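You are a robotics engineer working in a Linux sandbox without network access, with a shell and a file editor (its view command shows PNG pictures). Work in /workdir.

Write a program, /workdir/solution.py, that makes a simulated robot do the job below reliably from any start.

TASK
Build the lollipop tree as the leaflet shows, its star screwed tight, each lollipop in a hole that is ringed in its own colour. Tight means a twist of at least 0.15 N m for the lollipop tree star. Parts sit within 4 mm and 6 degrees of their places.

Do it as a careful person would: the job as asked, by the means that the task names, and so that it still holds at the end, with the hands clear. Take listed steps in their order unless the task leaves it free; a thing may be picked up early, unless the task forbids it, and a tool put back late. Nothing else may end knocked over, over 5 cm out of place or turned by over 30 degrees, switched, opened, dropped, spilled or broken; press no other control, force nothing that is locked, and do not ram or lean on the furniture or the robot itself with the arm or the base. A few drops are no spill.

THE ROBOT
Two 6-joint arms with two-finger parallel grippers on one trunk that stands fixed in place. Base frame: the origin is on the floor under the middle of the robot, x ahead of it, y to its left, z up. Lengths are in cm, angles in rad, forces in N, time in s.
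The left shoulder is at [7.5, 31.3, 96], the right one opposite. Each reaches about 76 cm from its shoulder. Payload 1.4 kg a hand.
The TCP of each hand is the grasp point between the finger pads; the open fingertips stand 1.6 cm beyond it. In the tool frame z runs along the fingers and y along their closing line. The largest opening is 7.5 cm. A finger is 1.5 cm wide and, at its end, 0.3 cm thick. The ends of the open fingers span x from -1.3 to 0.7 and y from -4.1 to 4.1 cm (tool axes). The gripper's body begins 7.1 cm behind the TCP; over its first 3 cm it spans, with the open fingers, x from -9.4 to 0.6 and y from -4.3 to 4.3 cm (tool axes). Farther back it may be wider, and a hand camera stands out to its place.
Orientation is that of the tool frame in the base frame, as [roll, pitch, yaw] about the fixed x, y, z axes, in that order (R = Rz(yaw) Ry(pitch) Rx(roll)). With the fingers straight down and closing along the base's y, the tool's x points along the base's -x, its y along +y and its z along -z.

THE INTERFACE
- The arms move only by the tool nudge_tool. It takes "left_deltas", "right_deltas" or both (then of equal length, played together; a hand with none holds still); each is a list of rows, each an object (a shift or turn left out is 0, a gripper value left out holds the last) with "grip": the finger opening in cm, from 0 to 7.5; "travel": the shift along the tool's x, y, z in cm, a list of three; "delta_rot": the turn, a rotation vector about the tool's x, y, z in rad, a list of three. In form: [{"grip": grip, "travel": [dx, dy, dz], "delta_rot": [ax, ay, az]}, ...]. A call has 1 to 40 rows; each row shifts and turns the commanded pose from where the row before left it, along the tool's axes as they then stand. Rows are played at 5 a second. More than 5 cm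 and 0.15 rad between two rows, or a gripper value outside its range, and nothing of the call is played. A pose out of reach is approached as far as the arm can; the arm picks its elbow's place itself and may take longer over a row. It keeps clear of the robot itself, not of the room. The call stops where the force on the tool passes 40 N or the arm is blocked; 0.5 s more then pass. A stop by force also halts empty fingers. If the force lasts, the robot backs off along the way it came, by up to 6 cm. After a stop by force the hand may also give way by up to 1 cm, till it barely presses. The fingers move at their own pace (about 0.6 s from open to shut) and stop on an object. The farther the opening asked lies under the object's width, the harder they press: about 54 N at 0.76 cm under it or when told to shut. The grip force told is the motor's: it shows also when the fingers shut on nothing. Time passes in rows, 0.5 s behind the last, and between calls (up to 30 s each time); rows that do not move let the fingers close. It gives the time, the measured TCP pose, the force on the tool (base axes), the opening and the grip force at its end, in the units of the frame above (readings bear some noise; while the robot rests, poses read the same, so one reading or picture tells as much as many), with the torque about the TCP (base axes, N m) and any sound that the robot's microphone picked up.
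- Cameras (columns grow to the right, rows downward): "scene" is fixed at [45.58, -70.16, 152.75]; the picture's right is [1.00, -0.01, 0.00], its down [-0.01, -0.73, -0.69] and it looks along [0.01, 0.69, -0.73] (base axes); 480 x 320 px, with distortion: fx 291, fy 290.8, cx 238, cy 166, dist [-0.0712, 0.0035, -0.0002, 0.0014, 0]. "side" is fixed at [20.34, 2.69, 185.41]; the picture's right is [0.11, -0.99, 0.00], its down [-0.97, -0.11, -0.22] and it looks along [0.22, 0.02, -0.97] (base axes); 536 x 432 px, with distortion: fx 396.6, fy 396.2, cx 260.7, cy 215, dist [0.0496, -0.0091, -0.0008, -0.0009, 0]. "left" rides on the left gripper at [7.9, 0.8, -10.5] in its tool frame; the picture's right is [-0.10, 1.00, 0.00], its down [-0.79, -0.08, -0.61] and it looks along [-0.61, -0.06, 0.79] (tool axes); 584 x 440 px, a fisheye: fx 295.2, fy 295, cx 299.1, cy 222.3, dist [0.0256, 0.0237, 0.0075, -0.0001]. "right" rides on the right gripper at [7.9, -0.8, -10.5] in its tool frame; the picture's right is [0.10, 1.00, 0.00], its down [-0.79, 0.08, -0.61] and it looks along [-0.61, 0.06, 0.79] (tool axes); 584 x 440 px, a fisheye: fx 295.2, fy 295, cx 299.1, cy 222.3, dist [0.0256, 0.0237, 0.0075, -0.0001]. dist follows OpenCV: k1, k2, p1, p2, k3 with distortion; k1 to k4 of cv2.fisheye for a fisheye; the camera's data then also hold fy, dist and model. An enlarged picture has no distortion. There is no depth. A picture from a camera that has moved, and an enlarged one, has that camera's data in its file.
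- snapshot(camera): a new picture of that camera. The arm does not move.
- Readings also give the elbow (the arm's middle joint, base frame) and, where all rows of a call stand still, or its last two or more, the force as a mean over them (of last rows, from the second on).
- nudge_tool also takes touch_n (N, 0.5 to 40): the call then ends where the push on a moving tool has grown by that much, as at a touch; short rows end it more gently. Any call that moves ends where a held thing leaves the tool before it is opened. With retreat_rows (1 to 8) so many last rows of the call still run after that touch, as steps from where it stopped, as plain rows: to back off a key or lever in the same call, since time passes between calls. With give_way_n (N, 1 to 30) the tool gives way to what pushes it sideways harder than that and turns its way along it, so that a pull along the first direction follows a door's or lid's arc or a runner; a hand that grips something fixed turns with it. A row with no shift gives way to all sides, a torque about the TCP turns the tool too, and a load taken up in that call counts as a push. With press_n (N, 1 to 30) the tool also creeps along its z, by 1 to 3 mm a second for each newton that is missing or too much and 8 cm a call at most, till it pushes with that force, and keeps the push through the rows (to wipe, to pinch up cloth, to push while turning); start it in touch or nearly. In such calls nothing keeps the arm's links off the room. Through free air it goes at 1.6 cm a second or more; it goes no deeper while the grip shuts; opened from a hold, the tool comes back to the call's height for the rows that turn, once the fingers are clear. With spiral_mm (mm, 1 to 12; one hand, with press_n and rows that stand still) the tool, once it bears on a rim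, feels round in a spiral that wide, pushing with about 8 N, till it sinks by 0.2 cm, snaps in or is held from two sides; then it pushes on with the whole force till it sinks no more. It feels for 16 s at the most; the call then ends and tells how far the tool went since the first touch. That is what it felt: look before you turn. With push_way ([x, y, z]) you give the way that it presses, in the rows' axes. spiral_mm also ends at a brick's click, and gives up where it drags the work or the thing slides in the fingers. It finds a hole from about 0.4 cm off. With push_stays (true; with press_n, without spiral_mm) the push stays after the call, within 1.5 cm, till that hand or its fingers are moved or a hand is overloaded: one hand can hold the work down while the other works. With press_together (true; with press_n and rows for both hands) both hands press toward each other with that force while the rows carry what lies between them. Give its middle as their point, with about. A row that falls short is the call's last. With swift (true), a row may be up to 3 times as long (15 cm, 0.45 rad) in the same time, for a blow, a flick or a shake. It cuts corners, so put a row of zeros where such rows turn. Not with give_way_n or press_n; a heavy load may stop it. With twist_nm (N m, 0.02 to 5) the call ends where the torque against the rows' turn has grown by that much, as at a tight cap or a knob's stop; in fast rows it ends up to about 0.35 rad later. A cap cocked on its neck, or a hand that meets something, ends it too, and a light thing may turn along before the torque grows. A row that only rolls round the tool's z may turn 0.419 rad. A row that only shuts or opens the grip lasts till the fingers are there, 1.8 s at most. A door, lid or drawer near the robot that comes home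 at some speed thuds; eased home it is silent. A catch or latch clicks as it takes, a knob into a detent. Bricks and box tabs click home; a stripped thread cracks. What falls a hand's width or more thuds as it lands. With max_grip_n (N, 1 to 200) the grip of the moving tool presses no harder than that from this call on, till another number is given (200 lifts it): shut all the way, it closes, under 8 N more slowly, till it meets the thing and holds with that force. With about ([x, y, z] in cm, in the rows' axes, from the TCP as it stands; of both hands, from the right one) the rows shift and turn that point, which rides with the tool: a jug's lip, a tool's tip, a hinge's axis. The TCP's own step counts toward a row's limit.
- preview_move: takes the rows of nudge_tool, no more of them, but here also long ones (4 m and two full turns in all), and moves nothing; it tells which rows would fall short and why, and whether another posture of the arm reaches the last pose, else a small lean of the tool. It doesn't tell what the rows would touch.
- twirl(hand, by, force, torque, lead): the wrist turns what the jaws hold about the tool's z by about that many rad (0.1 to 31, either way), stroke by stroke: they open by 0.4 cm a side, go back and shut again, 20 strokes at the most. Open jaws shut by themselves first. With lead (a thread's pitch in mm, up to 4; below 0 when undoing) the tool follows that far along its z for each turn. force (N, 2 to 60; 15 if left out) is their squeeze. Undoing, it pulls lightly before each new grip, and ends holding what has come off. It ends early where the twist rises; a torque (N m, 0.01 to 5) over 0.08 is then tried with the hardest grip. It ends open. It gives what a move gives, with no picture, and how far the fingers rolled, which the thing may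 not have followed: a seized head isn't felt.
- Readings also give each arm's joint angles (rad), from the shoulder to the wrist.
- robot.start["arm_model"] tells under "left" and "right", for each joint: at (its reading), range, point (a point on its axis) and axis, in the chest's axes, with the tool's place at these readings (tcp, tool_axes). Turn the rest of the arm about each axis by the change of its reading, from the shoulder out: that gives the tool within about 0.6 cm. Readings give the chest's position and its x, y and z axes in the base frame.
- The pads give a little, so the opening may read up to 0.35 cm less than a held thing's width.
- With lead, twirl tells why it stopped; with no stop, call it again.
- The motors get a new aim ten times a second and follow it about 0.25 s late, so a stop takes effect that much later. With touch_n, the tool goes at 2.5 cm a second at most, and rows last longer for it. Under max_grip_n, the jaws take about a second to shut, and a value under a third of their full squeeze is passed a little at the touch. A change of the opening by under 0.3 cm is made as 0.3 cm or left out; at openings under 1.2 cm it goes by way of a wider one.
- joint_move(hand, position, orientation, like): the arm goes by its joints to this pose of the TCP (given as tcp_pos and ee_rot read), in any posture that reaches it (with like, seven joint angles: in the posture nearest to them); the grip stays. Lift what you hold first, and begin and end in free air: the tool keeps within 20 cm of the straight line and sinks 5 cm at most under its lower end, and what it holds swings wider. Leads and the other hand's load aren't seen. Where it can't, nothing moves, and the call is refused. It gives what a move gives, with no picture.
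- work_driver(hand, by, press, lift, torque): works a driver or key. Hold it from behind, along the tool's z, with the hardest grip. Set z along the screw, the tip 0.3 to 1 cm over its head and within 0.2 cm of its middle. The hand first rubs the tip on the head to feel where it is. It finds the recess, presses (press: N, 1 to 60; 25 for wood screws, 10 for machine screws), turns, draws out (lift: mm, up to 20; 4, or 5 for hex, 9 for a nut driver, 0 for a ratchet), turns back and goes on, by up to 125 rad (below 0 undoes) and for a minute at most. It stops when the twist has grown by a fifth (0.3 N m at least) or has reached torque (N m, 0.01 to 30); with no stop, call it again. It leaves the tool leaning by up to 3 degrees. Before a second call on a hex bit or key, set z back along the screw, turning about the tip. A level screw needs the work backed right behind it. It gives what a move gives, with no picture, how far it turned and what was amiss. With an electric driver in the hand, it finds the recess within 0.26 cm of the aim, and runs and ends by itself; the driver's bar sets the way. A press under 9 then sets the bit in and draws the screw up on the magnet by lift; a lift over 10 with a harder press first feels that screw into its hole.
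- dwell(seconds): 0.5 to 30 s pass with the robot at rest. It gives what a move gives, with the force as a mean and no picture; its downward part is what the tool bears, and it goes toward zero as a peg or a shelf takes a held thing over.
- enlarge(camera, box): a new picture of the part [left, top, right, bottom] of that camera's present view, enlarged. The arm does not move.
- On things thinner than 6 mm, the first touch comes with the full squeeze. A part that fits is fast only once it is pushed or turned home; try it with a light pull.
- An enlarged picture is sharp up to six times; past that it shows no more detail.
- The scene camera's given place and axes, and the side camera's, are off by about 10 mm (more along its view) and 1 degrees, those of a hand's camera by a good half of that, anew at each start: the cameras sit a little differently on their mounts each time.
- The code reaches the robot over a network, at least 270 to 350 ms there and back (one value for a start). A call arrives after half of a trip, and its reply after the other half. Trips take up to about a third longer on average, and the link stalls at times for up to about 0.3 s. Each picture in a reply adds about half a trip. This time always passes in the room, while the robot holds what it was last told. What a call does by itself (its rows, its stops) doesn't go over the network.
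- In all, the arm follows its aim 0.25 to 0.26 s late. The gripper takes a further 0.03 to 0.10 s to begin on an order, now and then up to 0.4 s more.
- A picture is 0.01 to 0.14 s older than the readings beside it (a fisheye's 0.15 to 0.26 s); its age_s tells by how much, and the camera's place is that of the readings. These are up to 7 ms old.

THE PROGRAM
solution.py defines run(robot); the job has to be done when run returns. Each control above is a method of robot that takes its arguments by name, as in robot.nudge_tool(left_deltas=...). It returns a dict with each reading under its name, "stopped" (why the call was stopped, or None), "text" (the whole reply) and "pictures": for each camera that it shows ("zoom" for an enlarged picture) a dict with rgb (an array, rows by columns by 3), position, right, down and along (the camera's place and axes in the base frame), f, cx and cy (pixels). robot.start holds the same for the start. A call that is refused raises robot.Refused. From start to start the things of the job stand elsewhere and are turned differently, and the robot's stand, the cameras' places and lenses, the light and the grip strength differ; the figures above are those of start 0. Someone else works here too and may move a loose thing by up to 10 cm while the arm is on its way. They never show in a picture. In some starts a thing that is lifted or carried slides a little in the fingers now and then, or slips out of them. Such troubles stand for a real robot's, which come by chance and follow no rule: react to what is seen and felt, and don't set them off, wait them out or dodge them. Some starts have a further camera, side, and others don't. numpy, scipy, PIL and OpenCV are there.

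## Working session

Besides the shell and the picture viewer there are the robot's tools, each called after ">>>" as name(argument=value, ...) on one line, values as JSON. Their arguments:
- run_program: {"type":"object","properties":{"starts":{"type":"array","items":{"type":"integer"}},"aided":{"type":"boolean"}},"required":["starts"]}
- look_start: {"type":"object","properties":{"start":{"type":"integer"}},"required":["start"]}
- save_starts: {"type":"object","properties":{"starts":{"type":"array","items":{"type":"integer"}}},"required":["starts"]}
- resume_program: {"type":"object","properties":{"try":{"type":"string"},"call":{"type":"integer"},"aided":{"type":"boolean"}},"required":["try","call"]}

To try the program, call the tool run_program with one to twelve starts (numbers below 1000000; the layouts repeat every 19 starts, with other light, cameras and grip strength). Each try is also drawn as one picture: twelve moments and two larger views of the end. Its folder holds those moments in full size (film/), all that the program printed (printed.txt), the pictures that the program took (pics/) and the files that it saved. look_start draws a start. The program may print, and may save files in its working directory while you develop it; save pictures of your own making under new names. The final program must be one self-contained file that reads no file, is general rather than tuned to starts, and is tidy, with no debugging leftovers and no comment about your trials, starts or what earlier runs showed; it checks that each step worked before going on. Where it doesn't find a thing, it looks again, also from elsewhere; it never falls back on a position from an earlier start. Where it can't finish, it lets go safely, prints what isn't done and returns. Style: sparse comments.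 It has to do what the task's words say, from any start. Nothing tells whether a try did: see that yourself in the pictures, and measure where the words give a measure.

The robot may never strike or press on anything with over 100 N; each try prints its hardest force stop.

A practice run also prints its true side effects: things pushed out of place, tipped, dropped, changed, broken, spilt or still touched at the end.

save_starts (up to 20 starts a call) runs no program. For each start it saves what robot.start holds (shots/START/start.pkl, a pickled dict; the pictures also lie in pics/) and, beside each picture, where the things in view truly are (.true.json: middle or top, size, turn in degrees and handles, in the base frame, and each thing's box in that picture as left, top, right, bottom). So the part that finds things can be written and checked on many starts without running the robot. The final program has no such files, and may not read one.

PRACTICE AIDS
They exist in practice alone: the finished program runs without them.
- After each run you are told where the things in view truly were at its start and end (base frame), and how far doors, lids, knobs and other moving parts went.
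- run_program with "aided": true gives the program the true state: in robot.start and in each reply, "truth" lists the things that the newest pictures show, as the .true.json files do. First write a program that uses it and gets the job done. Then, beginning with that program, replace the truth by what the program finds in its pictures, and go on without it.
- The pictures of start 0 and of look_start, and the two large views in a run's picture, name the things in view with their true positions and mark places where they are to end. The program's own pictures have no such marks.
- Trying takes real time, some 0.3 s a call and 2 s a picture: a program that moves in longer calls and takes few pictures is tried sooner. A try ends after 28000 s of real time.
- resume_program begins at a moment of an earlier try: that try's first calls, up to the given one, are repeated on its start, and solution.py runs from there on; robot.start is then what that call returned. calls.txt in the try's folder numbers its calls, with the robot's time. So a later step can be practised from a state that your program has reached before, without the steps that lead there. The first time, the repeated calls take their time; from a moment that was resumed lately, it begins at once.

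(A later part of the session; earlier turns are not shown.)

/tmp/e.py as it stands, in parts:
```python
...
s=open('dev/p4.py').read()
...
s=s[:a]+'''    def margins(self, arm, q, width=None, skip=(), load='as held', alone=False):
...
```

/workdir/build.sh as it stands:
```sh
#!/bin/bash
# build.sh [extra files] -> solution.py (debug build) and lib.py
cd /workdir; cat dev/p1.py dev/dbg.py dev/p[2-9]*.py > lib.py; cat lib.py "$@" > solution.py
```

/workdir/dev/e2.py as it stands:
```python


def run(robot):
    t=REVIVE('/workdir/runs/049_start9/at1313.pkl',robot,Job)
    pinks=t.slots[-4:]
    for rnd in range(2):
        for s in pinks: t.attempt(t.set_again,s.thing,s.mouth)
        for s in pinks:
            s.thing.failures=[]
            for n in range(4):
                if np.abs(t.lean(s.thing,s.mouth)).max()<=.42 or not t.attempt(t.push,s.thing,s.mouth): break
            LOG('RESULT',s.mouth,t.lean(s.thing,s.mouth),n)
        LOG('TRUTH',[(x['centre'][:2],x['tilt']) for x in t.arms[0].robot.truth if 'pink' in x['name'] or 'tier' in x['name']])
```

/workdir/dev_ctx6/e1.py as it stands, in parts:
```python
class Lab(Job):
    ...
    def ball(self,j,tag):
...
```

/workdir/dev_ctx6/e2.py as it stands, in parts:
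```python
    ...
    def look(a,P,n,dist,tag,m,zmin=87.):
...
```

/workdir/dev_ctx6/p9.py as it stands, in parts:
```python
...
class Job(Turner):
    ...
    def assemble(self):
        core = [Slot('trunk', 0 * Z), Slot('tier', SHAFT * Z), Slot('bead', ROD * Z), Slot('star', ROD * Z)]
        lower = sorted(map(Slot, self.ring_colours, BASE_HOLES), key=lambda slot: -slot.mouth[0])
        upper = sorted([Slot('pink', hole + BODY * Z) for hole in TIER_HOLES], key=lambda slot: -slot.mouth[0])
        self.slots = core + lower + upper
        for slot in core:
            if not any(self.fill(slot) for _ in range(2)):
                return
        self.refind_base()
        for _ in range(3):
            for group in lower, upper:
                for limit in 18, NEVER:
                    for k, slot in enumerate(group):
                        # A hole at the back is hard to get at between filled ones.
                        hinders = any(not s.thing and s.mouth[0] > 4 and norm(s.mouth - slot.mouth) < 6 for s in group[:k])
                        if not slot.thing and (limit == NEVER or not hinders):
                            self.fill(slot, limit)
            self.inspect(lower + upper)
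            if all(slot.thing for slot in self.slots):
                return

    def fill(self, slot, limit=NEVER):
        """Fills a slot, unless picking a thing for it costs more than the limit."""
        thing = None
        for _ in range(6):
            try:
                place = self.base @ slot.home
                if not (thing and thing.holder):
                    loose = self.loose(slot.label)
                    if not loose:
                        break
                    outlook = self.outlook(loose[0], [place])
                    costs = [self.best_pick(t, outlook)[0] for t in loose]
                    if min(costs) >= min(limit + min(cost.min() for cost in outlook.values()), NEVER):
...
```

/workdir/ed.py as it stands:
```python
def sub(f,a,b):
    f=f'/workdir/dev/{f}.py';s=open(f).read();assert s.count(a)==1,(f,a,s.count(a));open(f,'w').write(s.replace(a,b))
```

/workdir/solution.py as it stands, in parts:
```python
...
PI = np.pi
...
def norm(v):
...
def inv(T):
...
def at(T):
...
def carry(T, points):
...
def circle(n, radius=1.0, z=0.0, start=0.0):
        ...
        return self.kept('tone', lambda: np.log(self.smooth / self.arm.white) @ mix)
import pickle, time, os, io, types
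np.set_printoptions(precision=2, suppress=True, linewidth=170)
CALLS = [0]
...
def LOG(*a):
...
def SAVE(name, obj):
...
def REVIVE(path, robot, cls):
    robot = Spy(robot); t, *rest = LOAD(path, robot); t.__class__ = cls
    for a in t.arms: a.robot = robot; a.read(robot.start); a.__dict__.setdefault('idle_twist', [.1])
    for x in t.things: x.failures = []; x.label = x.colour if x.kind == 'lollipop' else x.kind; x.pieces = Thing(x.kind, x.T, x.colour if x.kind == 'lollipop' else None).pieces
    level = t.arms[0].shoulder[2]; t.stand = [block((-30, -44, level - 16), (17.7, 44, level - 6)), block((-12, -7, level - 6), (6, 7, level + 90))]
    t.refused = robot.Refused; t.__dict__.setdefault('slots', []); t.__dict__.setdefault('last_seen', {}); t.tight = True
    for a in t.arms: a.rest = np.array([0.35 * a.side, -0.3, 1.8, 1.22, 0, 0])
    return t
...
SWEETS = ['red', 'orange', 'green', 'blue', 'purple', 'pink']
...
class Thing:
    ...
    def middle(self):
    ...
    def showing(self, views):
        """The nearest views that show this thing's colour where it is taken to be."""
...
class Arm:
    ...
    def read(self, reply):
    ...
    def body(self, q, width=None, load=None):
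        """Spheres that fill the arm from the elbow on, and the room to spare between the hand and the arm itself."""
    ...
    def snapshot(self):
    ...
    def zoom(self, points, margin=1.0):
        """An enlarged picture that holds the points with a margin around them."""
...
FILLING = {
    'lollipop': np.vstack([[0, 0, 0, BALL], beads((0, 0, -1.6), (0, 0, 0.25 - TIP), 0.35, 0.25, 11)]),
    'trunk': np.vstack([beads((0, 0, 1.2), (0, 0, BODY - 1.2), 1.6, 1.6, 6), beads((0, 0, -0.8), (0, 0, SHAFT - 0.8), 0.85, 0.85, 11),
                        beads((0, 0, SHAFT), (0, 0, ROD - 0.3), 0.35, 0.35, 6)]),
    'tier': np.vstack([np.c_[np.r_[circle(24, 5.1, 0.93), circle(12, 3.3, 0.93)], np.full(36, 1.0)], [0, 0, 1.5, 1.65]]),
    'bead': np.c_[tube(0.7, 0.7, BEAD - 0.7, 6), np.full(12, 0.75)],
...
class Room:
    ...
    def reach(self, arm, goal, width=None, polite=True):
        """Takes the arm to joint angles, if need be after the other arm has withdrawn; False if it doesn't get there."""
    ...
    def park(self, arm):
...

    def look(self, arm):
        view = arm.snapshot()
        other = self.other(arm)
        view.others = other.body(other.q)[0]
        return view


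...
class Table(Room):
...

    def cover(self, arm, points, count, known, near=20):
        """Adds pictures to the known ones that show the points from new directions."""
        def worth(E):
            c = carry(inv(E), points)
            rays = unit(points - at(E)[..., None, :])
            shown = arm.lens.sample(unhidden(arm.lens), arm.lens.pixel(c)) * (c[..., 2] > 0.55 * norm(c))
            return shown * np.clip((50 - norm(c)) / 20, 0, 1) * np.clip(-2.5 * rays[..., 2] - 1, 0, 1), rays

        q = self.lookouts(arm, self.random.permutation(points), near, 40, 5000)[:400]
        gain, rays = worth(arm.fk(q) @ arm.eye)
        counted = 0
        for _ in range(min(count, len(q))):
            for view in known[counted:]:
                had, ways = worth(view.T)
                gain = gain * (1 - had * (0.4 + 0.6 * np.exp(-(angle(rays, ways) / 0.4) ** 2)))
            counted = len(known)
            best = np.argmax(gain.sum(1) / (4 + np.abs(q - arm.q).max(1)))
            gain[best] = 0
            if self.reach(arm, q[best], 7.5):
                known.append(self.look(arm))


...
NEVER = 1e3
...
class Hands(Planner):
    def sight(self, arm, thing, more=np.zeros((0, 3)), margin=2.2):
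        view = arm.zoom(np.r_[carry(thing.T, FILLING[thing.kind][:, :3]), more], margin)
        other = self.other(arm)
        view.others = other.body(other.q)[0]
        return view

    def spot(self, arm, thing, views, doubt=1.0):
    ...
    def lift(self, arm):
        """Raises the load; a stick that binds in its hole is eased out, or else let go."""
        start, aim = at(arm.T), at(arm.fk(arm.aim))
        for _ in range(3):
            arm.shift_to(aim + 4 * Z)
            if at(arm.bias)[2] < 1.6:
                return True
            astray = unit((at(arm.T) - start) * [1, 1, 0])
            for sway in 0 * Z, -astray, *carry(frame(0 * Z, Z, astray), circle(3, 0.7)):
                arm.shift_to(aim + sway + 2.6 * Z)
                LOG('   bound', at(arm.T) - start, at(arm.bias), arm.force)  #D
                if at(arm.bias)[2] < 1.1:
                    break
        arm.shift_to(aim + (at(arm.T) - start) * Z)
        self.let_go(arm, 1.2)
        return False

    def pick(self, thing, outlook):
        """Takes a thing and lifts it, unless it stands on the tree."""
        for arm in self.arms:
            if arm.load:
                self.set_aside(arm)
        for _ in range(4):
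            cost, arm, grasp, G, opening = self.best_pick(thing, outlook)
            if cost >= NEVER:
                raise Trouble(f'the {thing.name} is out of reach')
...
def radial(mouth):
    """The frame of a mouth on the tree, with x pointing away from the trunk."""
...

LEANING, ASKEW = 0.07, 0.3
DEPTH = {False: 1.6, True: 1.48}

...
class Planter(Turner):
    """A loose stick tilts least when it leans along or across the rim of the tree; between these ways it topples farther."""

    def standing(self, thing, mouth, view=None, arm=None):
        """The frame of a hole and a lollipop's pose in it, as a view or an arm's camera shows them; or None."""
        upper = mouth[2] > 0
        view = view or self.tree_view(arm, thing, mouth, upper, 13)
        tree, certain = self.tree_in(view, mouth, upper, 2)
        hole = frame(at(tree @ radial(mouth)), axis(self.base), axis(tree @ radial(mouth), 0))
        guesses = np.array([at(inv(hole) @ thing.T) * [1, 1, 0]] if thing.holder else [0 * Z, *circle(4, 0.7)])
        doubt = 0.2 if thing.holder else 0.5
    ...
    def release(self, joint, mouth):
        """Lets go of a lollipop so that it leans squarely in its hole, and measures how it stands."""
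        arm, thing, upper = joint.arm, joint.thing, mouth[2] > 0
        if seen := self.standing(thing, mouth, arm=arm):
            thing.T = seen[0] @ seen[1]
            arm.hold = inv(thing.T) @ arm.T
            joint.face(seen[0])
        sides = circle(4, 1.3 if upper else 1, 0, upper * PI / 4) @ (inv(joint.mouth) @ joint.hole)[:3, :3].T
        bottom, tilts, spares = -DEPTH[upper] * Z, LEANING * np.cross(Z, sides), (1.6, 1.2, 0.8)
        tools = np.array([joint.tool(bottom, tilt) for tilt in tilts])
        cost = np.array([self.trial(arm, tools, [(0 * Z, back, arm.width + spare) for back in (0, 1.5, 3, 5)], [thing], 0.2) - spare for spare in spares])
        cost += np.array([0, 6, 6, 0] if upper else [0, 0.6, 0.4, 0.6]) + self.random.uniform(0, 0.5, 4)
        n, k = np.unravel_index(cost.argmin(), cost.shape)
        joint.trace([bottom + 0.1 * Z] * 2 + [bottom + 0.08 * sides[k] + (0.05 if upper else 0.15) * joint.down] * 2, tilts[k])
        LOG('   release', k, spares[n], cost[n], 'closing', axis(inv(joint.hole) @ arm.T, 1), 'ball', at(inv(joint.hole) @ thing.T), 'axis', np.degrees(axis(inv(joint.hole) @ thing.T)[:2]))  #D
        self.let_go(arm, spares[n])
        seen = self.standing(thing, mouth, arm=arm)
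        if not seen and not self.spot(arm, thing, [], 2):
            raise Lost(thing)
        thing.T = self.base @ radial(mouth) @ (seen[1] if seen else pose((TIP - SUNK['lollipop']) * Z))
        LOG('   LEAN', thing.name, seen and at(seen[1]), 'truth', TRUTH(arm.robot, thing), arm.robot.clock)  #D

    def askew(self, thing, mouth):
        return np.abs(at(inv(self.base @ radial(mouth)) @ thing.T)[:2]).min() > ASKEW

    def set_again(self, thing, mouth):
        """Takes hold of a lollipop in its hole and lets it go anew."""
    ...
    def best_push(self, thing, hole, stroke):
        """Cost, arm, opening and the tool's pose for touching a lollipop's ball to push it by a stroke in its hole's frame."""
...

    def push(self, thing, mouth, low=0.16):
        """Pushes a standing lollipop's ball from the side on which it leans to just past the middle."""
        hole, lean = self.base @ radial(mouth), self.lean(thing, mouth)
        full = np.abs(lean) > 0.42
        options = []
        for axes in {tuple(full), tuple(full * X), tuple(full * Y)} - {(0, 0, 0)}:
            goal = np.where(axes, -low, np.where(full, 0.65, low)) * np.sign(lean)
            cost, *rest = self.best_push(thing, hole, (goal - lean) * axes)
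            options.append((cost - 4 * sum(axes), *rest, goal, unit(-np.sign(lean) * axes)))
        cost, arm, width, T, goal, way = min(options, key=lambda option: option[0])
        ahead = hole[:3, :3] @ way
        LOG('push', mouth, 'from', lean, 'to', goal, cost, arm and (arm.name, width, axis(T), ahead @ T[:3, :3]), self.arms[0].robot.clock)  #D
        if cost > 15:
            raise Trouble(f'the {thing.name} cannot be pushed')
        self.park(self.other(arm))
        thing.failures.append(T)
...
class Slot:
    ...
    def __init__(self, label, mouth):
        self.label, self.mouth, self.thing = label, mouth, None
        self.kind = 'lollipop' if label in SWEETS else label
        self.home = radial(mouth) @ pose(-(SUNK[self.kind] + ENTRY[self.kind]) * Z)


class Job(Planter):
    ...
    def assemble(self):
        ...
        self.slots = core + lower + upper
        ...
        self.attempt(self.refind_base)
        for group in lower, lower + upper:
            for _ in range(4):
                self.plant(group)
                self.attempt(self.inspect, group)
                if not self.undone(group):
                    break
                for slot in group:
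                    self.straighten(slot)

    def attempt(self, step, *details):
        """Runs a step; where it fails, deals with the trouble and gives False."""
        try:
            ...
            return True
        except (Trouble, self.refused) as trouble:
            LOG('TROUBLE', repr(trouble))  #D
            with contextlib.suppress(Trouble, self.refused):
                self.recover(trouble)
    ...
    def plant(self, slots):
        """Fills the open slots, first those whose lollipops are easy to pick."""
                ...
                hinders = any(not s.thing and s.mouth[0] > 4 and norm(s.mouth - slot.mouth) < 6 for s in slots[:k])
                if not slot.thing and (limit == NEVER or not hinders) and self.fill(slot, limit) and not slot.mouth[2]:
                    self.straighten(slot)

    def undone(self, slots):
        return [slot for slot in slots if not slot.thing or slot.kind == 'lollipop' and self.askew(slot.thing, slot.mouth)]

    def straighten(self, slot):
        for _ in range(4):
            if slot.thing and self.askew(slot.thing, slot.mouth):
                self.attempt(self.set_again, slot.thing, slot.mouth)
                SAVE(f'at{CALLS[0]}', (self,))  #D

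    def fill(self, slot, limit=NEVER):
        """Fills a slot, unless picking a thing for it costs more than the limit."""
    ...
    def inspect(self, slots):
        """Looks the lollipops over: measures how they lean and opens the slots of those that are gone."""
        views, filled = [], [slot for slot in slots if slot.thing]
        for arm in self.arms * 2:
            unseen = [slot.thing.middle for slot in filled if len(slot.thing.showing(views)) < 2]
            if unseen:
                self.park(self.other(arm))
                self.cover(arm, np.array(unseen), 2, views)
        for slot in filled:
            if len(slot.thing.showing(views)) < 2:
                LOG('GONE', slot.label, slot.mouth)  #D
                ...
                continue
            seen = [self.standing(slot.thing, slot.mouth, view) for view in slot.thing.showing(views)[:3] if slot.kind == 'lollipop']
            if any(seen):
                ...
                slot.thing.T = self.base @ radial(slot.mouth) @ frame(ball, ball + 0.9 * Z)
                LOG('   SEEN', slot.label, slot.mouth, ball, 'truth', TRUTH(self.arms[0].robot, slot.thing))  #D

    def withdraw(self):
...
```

```bash
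cd /workdir; export OMP_NUM_THREADS=1 OPENBLAS_NUM_THREADS=1; mkdir -p dev_ctx8; cp dev/*.py dev_ctx8/
python - <<'E'
from ed import sub
sub('p8b', '''LEANING, ASKEW = 0.07, 0.3
''', '''LEANING = 0.07
FULL, ASKEW, STEADY = 0.42, {False: 0.2, True: 0.15}, 0.33
''')
sub('p8b', '''    """A loose stick tilts least when it leans along or across the rim of the tree; between these ways it topples farther."""
''', '''    """A loose stick leans in its hole: within bounds along or across the tree's rim, too far between these ways."""
''')
sub('p8b', '''        """Lets go of a lollipop so that it leans squarely in its hole, and measures how it stands."""''',
'''        """Lets go of a lollipop so that it leans squarely, or on the tier ready for a push, and measures how it stands."""''')
sub('p8b', '''        sides = circle(4, 1.3 if upper else 1, 0, upper * PI / 4) @ (inv(joint.mouth) @ joint.hole)[:3, :3].T
''', '''        ways = circle(4, 1.3 if upper else 1, 0, upper * PI / 4)
        sides = ways @ (inv(joint.mouth) @ joint.hole)[:3, :3].T
''')
sub('p8b', '''        cost += np.array([0, 6, 6, 0] if upper else [0, 0.6, 0.4, 0.6]) + self.random.uniform(0, 0.5, 4)
''', '''        cost += self.random.uniform(0, 0.5, 4)
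        cost += [min(self.best_push(thing, joint.hole, -0.6 * way)[0], 9) for way in ways] if upper else [0, 0.6, 0.4, 0.6]
''')
sub('p8b', '''    def askew(self, thing, mouth):
        return np.abs(at(inv(self.base @ radial(mouth)) @ thing.T)[:2]).min() > ASKEW

''', '''    def remedies(self, thing, mouth, slack, upright=False):
        """The axes of its hole along which a push would bring a lollipop to lean squarely within a slack, or upright."""
        lean = np.abs(self.lean(thing, mouth))
        full = [way for way in (X, Y) if lean @ way > FULL]
        if upright:
            return full + [X + Y] * (len(full) == 2)
        return [X + Y - way for way in full if lean @ (X + Y - way) > slack]

''')
sub('p8b', '''    def push(self, thing, mouth, low=0.16):
        """Pushes a standing lollipop's ball from the side on which it leans to just past the middle."""
        hole, lean = self.base @ radial(mouth), self.lean(thing, mouth)
        full = np.abs(lean) > 0.42
        options = []
        for axes in {tuple(full), tuple(full * X), tuple(full * Y)} - {(0, 0, 0)}:
            goal = np.where(axes, -low, np.where(full, 0.65, low)) * np.sign(lean)
''', '''    def push(self, thing, mouth, choices, past):
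        """Pushes a standing lollipop's ball along one of a choice of axes, from the side on which it leans to just past the middle."""
        hole, lean = self.base @ radial(mouth), self.lean(thing, mouth)
        options = []
        for axes in choices:
            goal = np.where(axes, -past, np.where(np.abs(lean) > FULL, 0.65, past)) * np.sign(lean)
''')
sub('p4', '''    def look(self, arm):
        view = arm.snapshot()
''', '''    def look(self, arm, points=None, margin=2.2):
        """A picture, enlarged around the points if there are any."""
        view = arm.snapshot() if points is None else arm.zoom(points, margin)
''')
sub('p7', '''        view = arm.zoom(np.r_[carry(thing.T, FILLING[thing.kind][:, :3]), more], margin)
        other = self.other(arm)
        view.others = other.body(other.q)[0]
        return view
''', '''        return self.look(arm, np.r_[carry(thing.T, FILLING[thing.kind][:, :3]), more], margin)
''')
sub('p5', "def cover(self, arm, points, count, known, near=20):", "def cover(self, arm, points, count, known, near=20, enlarge=None):")
sub('p5', '''            if self.reach(arm, q[best], 7.5):
                known.append(self.look(arm))''', '''            if self.reach(arm, q[best], 7.5):
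                known.append(self.look(arm, enlarge))''')
sub('p9', '''        self.kind = 'lollipop' if label in SWEETS else label
''', '''        self.kind, self.upper = 'lollipop' if label in SWEETS else label, mouth[2] > 0
''')
sub('p9', '''        for group in lower, lower + upper:
            for _ in range(4):
                self.plant(group)
                self.attempt(self.inspect, group)
                if not self.undone(group):
                    break
                for slot in group:
                    self.straighten(slot)
''', '''        for _ in range(3):
            self.plant(lower)
            self.attempt(self.inspect, lower)
            if all(slot.thing for slot in lower):
                break
        self.finish(lower, upper)

    def finish(self, lower, upper):
        """Fills the open slots and straightens the lollipops, which slowly sink over, till one look finds them all well."""
        slots = lower + upper
        for rounds_left in range(9, -1, -1):
            if rounds_left > 6 or not all(slot.thing for slot in slots) and rounds_left % 3 == 1:
                self.plant(slots)
            seen = all([self.attempt(self.inspect, lower), self.attempt(self.inspect, upper)])
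            upright = rounds_left > 2
            shaky = [slot for slot in upper if upright and slot.thing and norm(self.lean(slot.thing, slot.mouth)) > STEADY]
            LOG('ROUND', rounds_left, seen, [s.label for s in self.undone(slots)], len(shaky), self.arms[0].robot.clock); SAVE(f'at{CALLS[0]}', (self,))  #D
            if seen and not shaky and not self.undone(slots):
                return
            for slot in slots:
                self.straighten(slot, upright and slot.upper)
''')
sub('p9', '''                if not slot.thing and (limit == NEVER or not hinders) and self.fill(slot, limit) and not slot.mouth[2]:
                    self.straighten(slot)

    def undone(self, slots):
        return [slot for slot in slots if not slot.thing or slot.kind == 'lollipop' and self.askew(slot.thing, slot.mouth)]

    def straighten(self, slot):
        for _ in range(4):
            if slot.thing and self.askew(slot.thing, slot.mouth):
                self.attempt(self.set_again, slot.thing, slot.mouth)
                SAVE(f'at{CALLS[0]}', (self,))  #D
''', '''                if not slot.thing and (limit == NEVER or not hinders):
                    self.fill(slot, limit)

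    def askew(self, slot):
        return slot.thing and slot.kind == 'lollipop' and self.remedies(slot.thing, slot.mouth, ASKEW[slot.upper])

    def undone(self, slots):
        return [slot for slot in slots if not slot.thing or self.askew(slot)]

    def straighten(self, slot, upright):
        for _ in range(4):
            choices = slot.thing and self.remedies(slot.thing, slot.mouth, 0.7 * ASKEW[slot.upper], upright)
            if choices and self.attempt(self.push, slot.thing, slot.mouth, choices, 0.16 if upright else 0.08):
                continue
            if not self.askew(slot):
                return
            self.attempt(self.set_again, slot.thing, slot.mouth)
''')
sub('p9', '''        views, filled = [], [slot for slot in slots if slot.thing]
        for arm in self.arms * 2:
            unseen = [slot.thing.middle for slot in filled if len(slot.thing.showing(views)) < 2]
            if unseen:
                self.park(self.other(arm))
                self.cover(arm, np.array(unseen), 2, views)
''', '''        views, filled = [], [slot for slot in slots if slot.thing]
        extent = np.r_[carry(self.base, [slot.mouth for slot in slots]), carry(self.base, [slot.mouth + 6 * Z for slot in slots])]
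        for k, arm in enumerate(self.arms * 2):
            unseen = [slot.thing.middle for slot in filled if k < 2 or len(slot.thing.showing(views)) < 2]
            if unseen:
                self.park(self.other(arm))
                self.cover(arm, np.array(unseen), 1 + (len(slots) > 4 or k > 1), views, enlarge=extent)
''')
sub('p9', '''for view in slot.thing.showing(views)[:3] if''', '''for view in slot.thing.showing(views)[:4] if''')
sub('p9', '''        """Looks the lollipops over: measures how they lean and opens the slots of those that are gone."""''',
 '''        """Looks filled slots over: opens those whose things are gone and measures how the lollipops lean."""''')
sub('p9', "LOG('   SEEN', slot.label, slot.mouth, ball,", "LOG('   SEEN', slot.label, slot.mouth, ball[:2], *[at(s[1])[:2] for s in seen if s],")
sub('p9', '''        except (Trouble, self.refused) as trouble:
            LOG('TROUBLE', repr(trouble))  #D
''', '''        except (Trouble, self.refused, ValueError, IndexError) as trouble:
            LOG('TROUBLE', repr(trouble), '' if isinstance(trouble, Trouble) else traceback.format_exc())  #D
''')
sub('dbg', 'import pickle,', 'import traceback, pickle,')
sub('dbg', "    t.refused = robot.Refused;", "    for s in t.__dict__.get('slots', []): s.upper = s.mouth[2] > 0\n    t.refused = robot.Refused;")
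open('dev/e2.py','w').write('''

def run(robot):
    t=REVIVE('/workdir/runs/049_start9/at1313.pkl',robot,Job)
    t.finish(t.slots[4:14],t.slots[14:])
    t.withdraw()
    for k in range(4):
        t.attempt(t.inspect,t.slots[4:14]);t.attempt(t.inspect,t.slots[14:])
        LOG('TRUTH',t.arms[0].robot.clock,[(x['name'][:3],x['tilt']) for x in t.arms[0].robot.truth])
        t.arms[0].robot.dwell(seconds=30)
''')
E
./build.sh dev/e2.py; python -c "
import ast;ast.parse(open('solution.py').read())"; grep -n "askew" dev/p*.py
```

```text
dev/p9.py:101:    def askew(self, slot):
dev/p9.py:105:        return [slot for slot in slots if not slot.thing or self.askew(slot)]
dev/p9.py:112:            if not self.askew(slot):
dev/p9.py:233:        faults = [f'{slot.label} ({"askew" if slot.thing else "missing"})' for slot in self.undone(self.slots)] if self.slots else ['the whole tree']
```

```bash
cd /workdir; export OMP_NUM_THREADS=1 OPENBLAS_NUM_THREADS=1; python - <<'E'
from ed import sub
sub('p9', '''            self.plant(lower)
            self.attempt(self.inspect, lower)
            if all(slot.thing for slot in lower):
                break
        self.finish(lower, upper)
''', '''            self.plant(lower)
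            self.plant(upper)
            self.finish(lower, upper)
            if all(slot.thing for slot in self.slots):
                break
''')
sub('p9', '''        """Fills the open slots and straightens the lollipops, which slowly sink over, till one look finds them all well."""''',
'''        """Straightens the lollipops, which slowly sink over, till one look finds them all well or one missing."""''')
sub('p9', '''            if rounds_left > 6 or not all(slot.thing for slot in slots) and rounds_left % 3 == 1:
                self.plant(slots)
''', '')
sub('p9', '''            if seen and not shaky and not self.undone(slots):
''', '''            if seen and not shaky and not self.undone(slots) or not all(slot.thing for slot in slots):
''')
E
./build.sh dev/e2.py; python -c "
import ast;ast.parse(open('solution.py').read())"; sed -n 18,62p dev/p9.py
```

```text
    def build(self):
        self.survey()
        self.assemble()

    def assemble(self):
        core = [Slot('trunk', 0 * Z), Slot('tier', SHAFT * Z), Slot('bead', ROD * Z), Slot('star', ROD * Z)]
        lower = sorted(map(Slot, self.ring_colours, BASE_HOLES), key=lambda slot: -slot.mouth[0])
        upper = sorted([Slot('pink', hole + BODY * Z) for hole in TIER_HOLES], key=lambda slot: -slot.mouth[0])
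        self.slots = core + lower + upper
        for _ in range(4):
            self.tight = all(map(self.fill, core)) and self.attempt(self.tighten, core[-1].thing)
            if self.tight:
                break
            self.attempt(self.refind_base)
            self.attempt(self.inspect, core)
        else:
            return
        self.attempt(self.refind_base)
        for _ in range(3):
            self.plant(lower)
            self.plant(upper)
            self.finish(lower, upper)
            if all(slot.thing for slot in self.slots):
                break

    def finish(self, lower, upper):
        """Straightens the lollipops, which slowly sink over, till one look finds them all well or one missing."""
        slots = lower + upper
        for rounds_left in range(9, -1, -1):
            seen = all([self.attempt(self.inspect, lower), self.attempt(self.inspect, upper)])
            upright = rounds_left > 2
            shaky = [slot for slot in upper if upright and slot.thing and norm(self.lean(slot.thing, slot.mouth)) > STEADY]
            LOG('ROUND', rounds_left, seen, [s.label for s in self.undone(slots)], len(shaky), self.arms[0].robot.clock); SAVE(f'at{CALLS[0]}', (self,))  #D
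            if seen and not shaky and not self.undone(slots) or not all(slot.thing for slot in slots):
                return
            for slot in slots:
                self.straighten(slot, upright and slot.upper)

    def attempt(self, step, *details):
        """Runs a step; where it fails, deals with the trouble and gives False."""
        try:
            step(*details)
            return True
        except (Trouble, self.refused, ValueError, IndexError) as trouble:
```

>>> resume_program(try="049_start9", call=1313, aided=true)

```text
start 9: the program ran to its end; ended at 3983 s after 995 calls; force stops 0; side effects: none; picture: runs/053_start9/film.png
truly, at the start (base frame, cm): lollipop tree trunk middle [23.0, 20.5, 82.0], turned 106.0 degrees; lollipop tree upper tier middle [34.0, 33.2, 76.4], turned 164.0 degrees; lollipop tree bead middle [33.0, -16.0, 76.2], turned -90.0 degrees; red ball lollipop middle [45.0, 46.7, 75.3], turned 171.0 degrees; orange ball lollipop middle [51.6, -22.4, 79.3], turned -90.0 degrees; green ball lollipop middle [43.7, -37.5, 76.2], turned 87.0 degrees; blue ball lollipop middle [38.7, 21.4, 76.2], turned 9.0 degrees; purple ball lollipop middle [49.4, -39.3, 75.3], turned 1.0 degrees; red ball lollipop middle [54.7, 21.1, 76.2], turned 17.0 degrees; orange ball lollipop middle [44.4, 26.4, 79.3], turned -90.0 degrees; green ball lollipop middle [54.7, -37.2, 75.3], turned 82.0 degrees; blue ball lollipop middle [51.6, 26.4, 79.3], turned -90.0 degrees; purple ball lollipop middle [44.6, 32.6, 79.3], turned -90.0 degrees; pink ball lollipop middle [44.6, -16.5, 79.3], turned -90.0 degrees; pink ball lollipop middle [54.4, 60.8, 74.9], turned 175.0 degrees; pink ball lollipop middle [51.4, -16.4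, 79.3], turned -90.0 degrees
truly, at the end (base frame, cm): lollipop tree trunk middle [43.5, 2.0, 83.6], turned 86.0 degrees; lollipop tree upper tier middle [43.5, 2.0, 86.5], turned 84.0 degrees; lollipop tree bead middle [43.6, 2.0, 89.4], turned -80.0 degrees; red ball lollipop middle [51.9, 1.9, 80.0], turned 23.0 degrees; orange ball lollipop middle [50.9, -3.4, 80.0], turned -52.0 degrees; green ball lollipop middle [40.8, 10.7, 80.0], turned -116.0 degrees; blue ball lollipop middle [40.7, -6.7, 80.0], turned 93.0 degrees; purple ball lollipop middle [36.6, -3.4, 80.0], turned 114.0 degrees; red ball lollipop middle [34.4, 2.1, 80.0], turned 82.0 degrees; orange ball lollipop middle [36.7, 7.4, 80.0], turned -127.0 degrees; green ball lollipop middle [46.2, -6.8, 80.0], turned -144.0 degrees; blue ball lollipop middle [46.5, 10.6, 80.0], turned -97.0 degrees; purple ball lollipop middle [51.0, 7.3, 80.0], turned -123.0 degrees; pink ball lollipop middle [47.3, 5.0, 89.7], turned -117.0 degrees; pink ball lollipop middle [40.1, -0.9, 89.7], turned 17.0 degrees; pink ball lollipop middle [46.3, -1.6, 89.7], turned -73.0 degrees
The lollipop tree is built.
```

```bash
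cd /workdir; grep -E "^[0-9]+ push|PUSHED|ROUND|TROUBLE|TRUTH|LEAN" runs/053_start9/log.txt | sed -e 's/array//g' -e 's/  */ /g' | cut -c1-170
```

```text
32 ROUND 9 True ['red', 'red', 'pink', 'pink', 'pink'] 4 2188.4
32 push [8.8 0. 0. ] from [-0.29 -0.59 0. ] to [ 0.08 -0.65 0. ] 14.88 ('right', 3.5, ([-0.13, 0.87, -0.48]), ([-0.26, -0.96, -0.15])) 2188.4
35 push [ 7.12 -5.17 0. ] from [0.61 0.15 0. ] to [ 0.65 -0.08 0. ] 4.23 ('right', 3.5, ([ 0.03, 0.6 , -0.8 ]), ([ 0.18, -0.85, -0.49])) 2198.0
49 PUSHED [ 0.57 -0.2 0. ] ([50.8, -3.5, 80.0], 5, -49.0) 2218.3
49 push [ 7.12 -5.17 0. ] from [ 0.57 -0.2 0. ] to [0.65 0.08 0. ] 8.31 ('left', 0, ([ 0.27, -0.2 , -0.94]), ([ 1., -0., -0.])) 2218.3
51 TROUBLE Trouble('the left arm finds no way') 
51 push [2.72 8.37 0. ] from [0.6 0.14 0. ] to [ 0.65 -0.08 0. ] 0.63 ('left', 3.5, ([-0.16, -0.47, -0.87]), ([ 0., -1., 0.])) 2223.4
70 PUSHED [ 0.63 -0.18 0. ] ([46.5, 10.6, 80.0], 5, -98.0) 2246.8
70 push [2.72 8.37 0. ] from [ 0.63 -0.18 0. ] to [0.65 0.08 0. ] 0.4 ('left', 3.5, ([-0.11, -0.32, -0.94]), ([ 0., 1., -0.])) 2246.8
84 PUSHED [0.62 0.09 0. ] ([46.4, 10.6, 80.0], 5, -98.0) 2263.6
84 push [-8.8 0. 0. ] from [0.6 0.55 0. ] to [ 0.65 -0.08 0. ] -0.76 ('left', 1.7, ([ 0.34, -0. , -0.94]), ([ 1., 0., -0.])) 2263.6
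101 PUSHED [ 0.57 -0.09 0. ] ([34.4, 2.1, 80.0], 5, 82.0) 2289.6
101 push [3.25 3.25 9.6 ] from [-0.68 0.65 0. ] to [-0.65 -0.16 0. ] 2.6 ('right', 0, ([ 0.25, 0.24, -0.94]), ([ 1., -0., 0.])) 2289.6
118 PUSHED [-0.63 -0.13 0. ] ([46.9, 4.6, 89.7], 6, -113.0) 2317.5
118 push [3.25 3.25 9.6 ] from [-0.63 -0.13 0. ] to [ 0.16 -0.16 0. ] 10.29 ('left', 3.5, ([ 0.16, -0.74, -0.65]), ([-0.34, 0.85, -0.4 ])) 2317.5
135 PUSHED [0.12 0.83 0. ] ([46.9, 5.3, 89.7], 6, -115.0) 2344.1
135 push [3.25 3.25 9.6 ] from [0.12 0.83 0. ] to [ 0.16 -0.16 0. ] 0.32 ('right', 1.7, ([ 0.25, 0.24, -0.94]), ([1., 0., 0.])) 2344.1
154 PUSHED [ 0.09 -0.2 0. ] ([47.2, 4.9, 89.7], 1, -115.0) 2373.0
154 push [ 3.25 -3.25 9.6 ] from [-0.69 0.68 0. ] to [-0.65 -0.16 0. ] 2.45 ('right', 3.5, ([ 0.09, 0.33, -0.94]), ([-0.05, 0.96, -0.29])) 2373.0
173 PUSHED [-0.64 -0.22 0. ] ([46.1, -1.3, 89.7], 6, -73.0) 2396.6
173 push [ 3.25 -3.25 9.6 ] from [-0.64 -0.22 0. ] to [ 0.16 -0.16 0. ] 1.82 ('right', 3.5, ([ 0.25, 0.24, -0.94]), ([-0., -1., 0.])) 2396.6
190 PUSHED [ 0.12 -0.83 0. ] ([46.3, -1.9, 89.7], 6, -73.0) 2420.0
190 push [ 3.25 -3.25 9.6 ] from [ 0.12 -0.83 0. ] to [0.16 0.16 0. ] -1.47 ('left', 1.7, ([ 0.6 , 0.18, -0.78]), ([0.83, 0. , 0.55])) 2420.0
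212 PUSHED [0.15 0.23 0. ] ([46.7, -1.5, 89.7], 2, -73.0) 2453.9
212 push [-3.25 3.25 9.6 ] from [-0.68 -0.69 0. ] to [0.16 0.16 0. ] -4.15 ('left', 1.7, ([-0.01, -0.34, -0.94]), ([ 1., 0., -0.])) 2453.9
227 PUSHED [-0.62 -0.34 0. ] ([40.2, -0.7, 89.7], 5, 30.0) 2477.3
227 push [-3.25 3.25 9.6 ] from [-0.62 -0.34 0. ] to [ 0.16 -0.16 0. ] 2.16 ('left', 3.5, ([-0.06, -0.44, -0.9 ]), ([ 0.1 , 0.96, -0.28])) 2477.3
242 PUSHED [ 0.14 -0.71 0. ] ([40.2, -0.7, 89.7], 5, 30.0) 2496.3
242 push [-3.25 3.25 9.6 ] from [ 0.14 -0.71 0. ] to [0.16 0.16 0. ] -1.55 ('left', 1.7, ([ 0.12, -0.12, -0.99]), ([ 1., 0., -0.])) 2496.3
257 PUSHED [-0.64 0.23 0. ] ([40.2, -0.7, 89.7], 5, 30.0) 2515.2
257 push [-3.25 3.25 9.6 ] from [-0.64 0.23 0. ] to [0.16 0.16 0. ] 2.19 ('left', 3.5, ([-0.06, -0.44, -0.9 ]), ([ 0.1 , 0.96, -0.28])) 2515.2
270 PUSHED [0.13 0.68 0. ] ([40.2, -0.7, 89.7], 5, 30.0) 2532.2
270 push [-3.25 -3.25 9.6 ] from [-0.58 -0.12 0. ] to [ 0.16 -0.16 0. ] 2.15 ('right', 3.5, ([-0.04, 0.44, -0.9 ]), ([ 0.1 , -0.96, -0.28])) 2532.2
289 PUSHED [ 0.53 -0.62 0. ] ([39.6, -0.9, 89.7], 7, 29.0) 2557.7
289 push [-3.25 -3.25 9.6 ] from [ 0.53 -0.62 0. ] to [0.65 0.16 0. ] -1.58 ('right', 1.7, ([ 0.48, -0.3 , -0.82]), ([0.83, 0. , 0.55])) 2557.7
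312 PUSHED [0.67 0.16 0. ] ([39.8, -1.3, 89.7], 6, 17.0) 2591.9
312 push [-3.25 -3.25 9.6 ] from [0.67 0.16 0. ] to [-0.16 0.16 0. ] -1.52 ('left', 1.7, ([ 0.6 , 0.18, -0.78]), ([0.83, 0. , 0.55])) 2591.9
330 PUSHED [ 0.66 -0.69 0. ] ([39.5, -0.9, 89.7], 8, 18.0) 2621.3
330 push [-3.25 -3.25 9.6 ] from [ 0.66 -0.69 0. ] to [-0.16 -0.65 0. ] -1.79 ('left', 1.7, ([ 0.6 , 0.18, -0.78]), ([0.83, 0. , 0.55])) 2621.3
348 PUSHED [-0.15 -0.69 0. ] ([39.8, -0.6, 89.7], 6, 18.0) 2643.1
378 ROUND 8 True ['red', 'orange', 'green', 'pink', 'pink', 'pink'] 4 2708.7
378 push [8.8 0. 0. ] from [-0.67 -0.65 0. ] to [ 0.08 -0.65 0. ] 23.56 ('right', 3.5, ([-0.13, 0.87, -0.48]), ([-0.26, -0.96, -0.15])) 2708.7
378 TROUBLE Trouble('the red lollipop cannot be pushed') 
393 LEAN red lollipop [-0.48 0.04 5.8 ] truth ([52.0, 1.9, 80.0], 4, 23.0) 2731.2
393 push [ 7.12 -5.17 0. ] from [ 0.61 -0.22 0. ] to [0.65 0.08 0. ] 996.0 None 2731.2
393 TROUBLE Trouble('the orange lollipop cannot be pushed') 
408 LEAN orange lollipop [0.54 0.03 5.8 ] truth ([50.9, -3.4, 80.0], 5, -51.0) 2752.5
408 push [2.72 8.37 0. ] from [0.59 0.17 0. ] to [ 0.65 -0.08 0. ] 0.64 ('left', 3.5, ([-0.16, -0.47, -0.87]), ([ 0., -1., 0.])) 2752.5
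427 PUSHED [ 0.62 -0.09 0. ] ([46.4, 10.6, 80.0], 5, -97.0) 2778.5
427 push [-2.72 8.37 0. ] from [0.59 0.21 0. ] to [ 0.65 -0.08 0. ] 3.83 ('left', 3.5, ([ 0.19, -0.61, -0.77]), ([-0., 1., 0.])) 2778.5
443 PUSHED [ 0.36 -0.03 0. ] ([40.8, 10.7, 80.0], 5, -116.0) 2801.2
443 push [-7.12 5.17 0. ] from [ 0.61 -0.19 0. ] to [0.65 0.08 0. ] -1.28 ('left', 1.7, ([ 0.14, -0.1 , -0.99]), ([ 1., 0., -0.])) 2801.2
446 push [-7.12 5.17 0. ] from [ 0.57 -0.6 0. ] to [-0.08 -0.65 0. ] -1.93 ('right', 1.7, ([ 0.53, -0.22, -0.82]), ([0.83, 0. , 0.55])) 2808.1
471 PUSHED [-0.11 -0.6 0. ] ([36.7, 7.4, 80.0], 5, -127.0) 2844.7
471 push [3.25 3.25 9.6 ] from [0.67 0.75 0. ] to [-0.16 -0.16 0. ] -6.03 ('left', 1.7, ([ 0.01, -0.55, -0.83]), ([0.83, 0.05, 0.55])) 2844.7
488 PUSHED [-0.7 0.21 0. ] ([46.7, 4.7, 89.7], 6, -118.0) 2875.1
488 push [3.25 3.25 9.6 ] from [-0.7 0.21 0. ] to [0.16 0.16 0. ] 11.12 ('left', 3.5, ([ 0.16, -0.74, -0.65]), ([-0.34, 0.85, -0.4 ])) 2875.1
506 PUSHED [0.17 0.75 0. ] ([47.0, 5.3, 89.7], 6, -116.0) 2900.6
506 push [3.25 3.25 9.6 ] from [0.17 0.75 0. ] to [ 0.16 -0.16 0. ] 0.12 ('right', 1.7, ([ 0.25, 0.24, -0.94]), ([1., 0., 0.])) 2900.6
523 PUSHED [ 0.27 -0.11 0. ] ([47.3, 4.9, 89.7], 1, -117.0) 2928.3
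523 push [ 3.25 -3.25 9.6 ] from [0.65 0.65 0. ] to [-0.16 0.65 0. ] -0.53 ('right', 1.7, ([ 0.25, 0.24, -0.94]), ([ 1., -0., -0.])) 2928.3
542 PUSHED [-0.1 0.64 0. ] ([46.7, -1.3, 89.7], 6, -73.0) 2959.0
542 push [ 3.25 -3.25 9.6 ] from [-0.1 0.64 0. ] to [-0.16 -0.16 0. ] 2.11 ('right', 3.5, ([ 0.21, 0.21, -0.95]), ([-0. , -0.96, -0.3 ])) 2959.0
559 PUSHED [-0.18 -0.3 0. ] ([46.3, -1.6, 89.7], 2, -73.0) 2978.9
559 push [-3.25 3.25 9.6 ] from [0.17 0.7 0. ] to [ 0.16 -0.16 0. ] -2.06 ('left', 1.7, ([ 0.5 , 0.28, -0.82]), ([ 0.83, -0. , 0.55])) 2978.9
578 PUSHED [ 0.07 -0.69 0. ] ([39.8, -0.6, 89.7], 6, 17.0) 3008.2
578 push [-3.25 3.25 9.6 ] from [ 0.07 -0.69 0. ] to [0.16 0.16 0. ] -1.13 ('left', 1.7, ([ 0.12, -0.12, -0.99]), ([ 1., -0., 0.])) 3008.2
594 PUSHED [0.72 0.2 0. ] ([39.8, -0.6, 89.7], 6, 17.0) 3032.9
594 push [-3.25 3.25 9.6 ] from [0.72 0.2 0. ] to [-0.16 0.16 0. ] -0.92 ('right', 1.7, ([ 0.59, -0.2 , -0.78]), ([0.83, 0. , 0.55])) 3032.9
613 PUSHED [-0.39 0.72 0. ] ([39.8, -0.6, 89.7], 6, 17.0) 3061.2
613 push [-3.25 3.25 9.6 ] from [-0.39 0.72 0. ] to [-0.16 -0.16 0. ] -1.61 ('left', 1.7, ([ 0.6 , 0.18, -0.78]), ([0.83, 0. , 0.55])) 3061.2
632 PUSHED [-0.65 -0.13 0. ] ([39.8, -0.6, 89.7], 6, 17.0) 3091.9
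632 push [-3.25 -3.25 9.6 ] from [-0.07 -0.7 0. ] to [-0.16 0.16 0. ] -1.67 ('right', 1.7, ([ 0.48, -0.3 , -0.82]), ([0.83, 0. , 0.55])) 3091.9
653 PUSHED [-0.26 0.12 0. ] ([40.2, -0.9, 89.7], 1, 17.0) 3124.2
679 ROUND 7 True ['purple', 'pink'] 2 3177.5
679 push [-7.12 -5.17 0. ] from [0.61 0.57 0. ] to [-0.08 0.65 0. ] -1.97 ('left', 1.7, ([ 0.46, 0.32, -0.83]), ([ 0.83, -0. , 0.55])) 3177.5
700 PUSHED [-0.07 0.62 0. ] ([36.6, -3.4, 80.0], 5, 114.0) 3211.2
700 push [-3.25 3.25 9.6 ] from [-0.66 -0.16 0. ] to [ 0.16 -0.16 0. ] 2.51 ('left', 3.5, ([ 0.08, -0.33, -0.94]), ([ 0.05, 0.96, -0.29])) 3211.2
713 PUSHED [ 0.18 -0.68 0. ] ([40.1, -0.9, 89.7], 1, 17.0) 3232.7
713 push [-3.25 3.25 9.6 ] from [ 0.18 -0.68 0. ] to [0.16 0.16 0. ] -1.59 ('left', 1.7, ([ 0.12, -0.12, -0.99]), ([ 1., -0., -0.])) 3232.7
726 PUSHED [0.73 0.68 0. ] ([40.1, -0.9, 89.7], 1, 17.0) 3249.2
726 push [-3.25 3.25 9.6 ] from [0.73 0.68 0. ] to [ 0.65 -0.16 0. ] -1.84 ('left', 1.7, ([ 0.5 , 0.28, -0.82]), ([ 0.83, -0. , 0.55])) 3249.2
745 PUSHED [ 0.72 -0.12 0. ] ([40.1, -0.9, 89.7], 1, 17.0) 3280.0
745 push [-3.25 3.25 9.6 ] from [ 0.72 -0.12 0. ] to [-0.16 -0.16 0. ] -0.78 ('right', 1.7, ([ 0.59, -0.2 , -0.78]), ([0.83, 0. , 0.55])) 3280.0
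765 PUSHED [-0.22 -0.25 0. ] ([40.1, -0.9, 89.7], 1, 17.0) 3311.2
797 ROUND 6 True [] 1 3379.1
823 ROUND 5 True [] 1 3443.4
855 ROUND 4 True [] 1 3513.1
881 ROUND 3 True [] 0 3570.6
913 TRUTH 3654.9 [('lol', 0), ('lol', 0), ('lol', 0), ('red', 6), ('ora', 5), ('gre', 5), ('blu', 6), ('pur', 5), ('red', 5), ('ora', 5), ('gre', 6), ('blu', 5), ('pur', 
940 TRUTH 3763.0 [('lol', 0), ('lol', 0), ('lol', 0), ('red', 6), ('ora', 5), ('gre', 5), ('blu', 6), ('pur', 5), ('red', 5), ('ora', 5), ('gre', 6), ('blu', 5), ('pur', 
967 TRUTH 3849.5 [('lol', 0), ('lol', 0), ('lol', 0), ('red', 6), ('ora', 5), ('gre', 5), ('blu', 6), ('pur', 5), ('red', 5), ('ora', 5), ('gre', 6), ('blu', 5), ('pur', 
994 TRUTH 3949.3 [('lol', 0), ('lol', 0), ('lol', 0), ('red', 6), ('ora', 5), ('gre', 5), ('blu', 6), ('pur', 5), ('red', 5), ('ora', 5), ('gre', 6), ('blu', 5), ('pur', 
```

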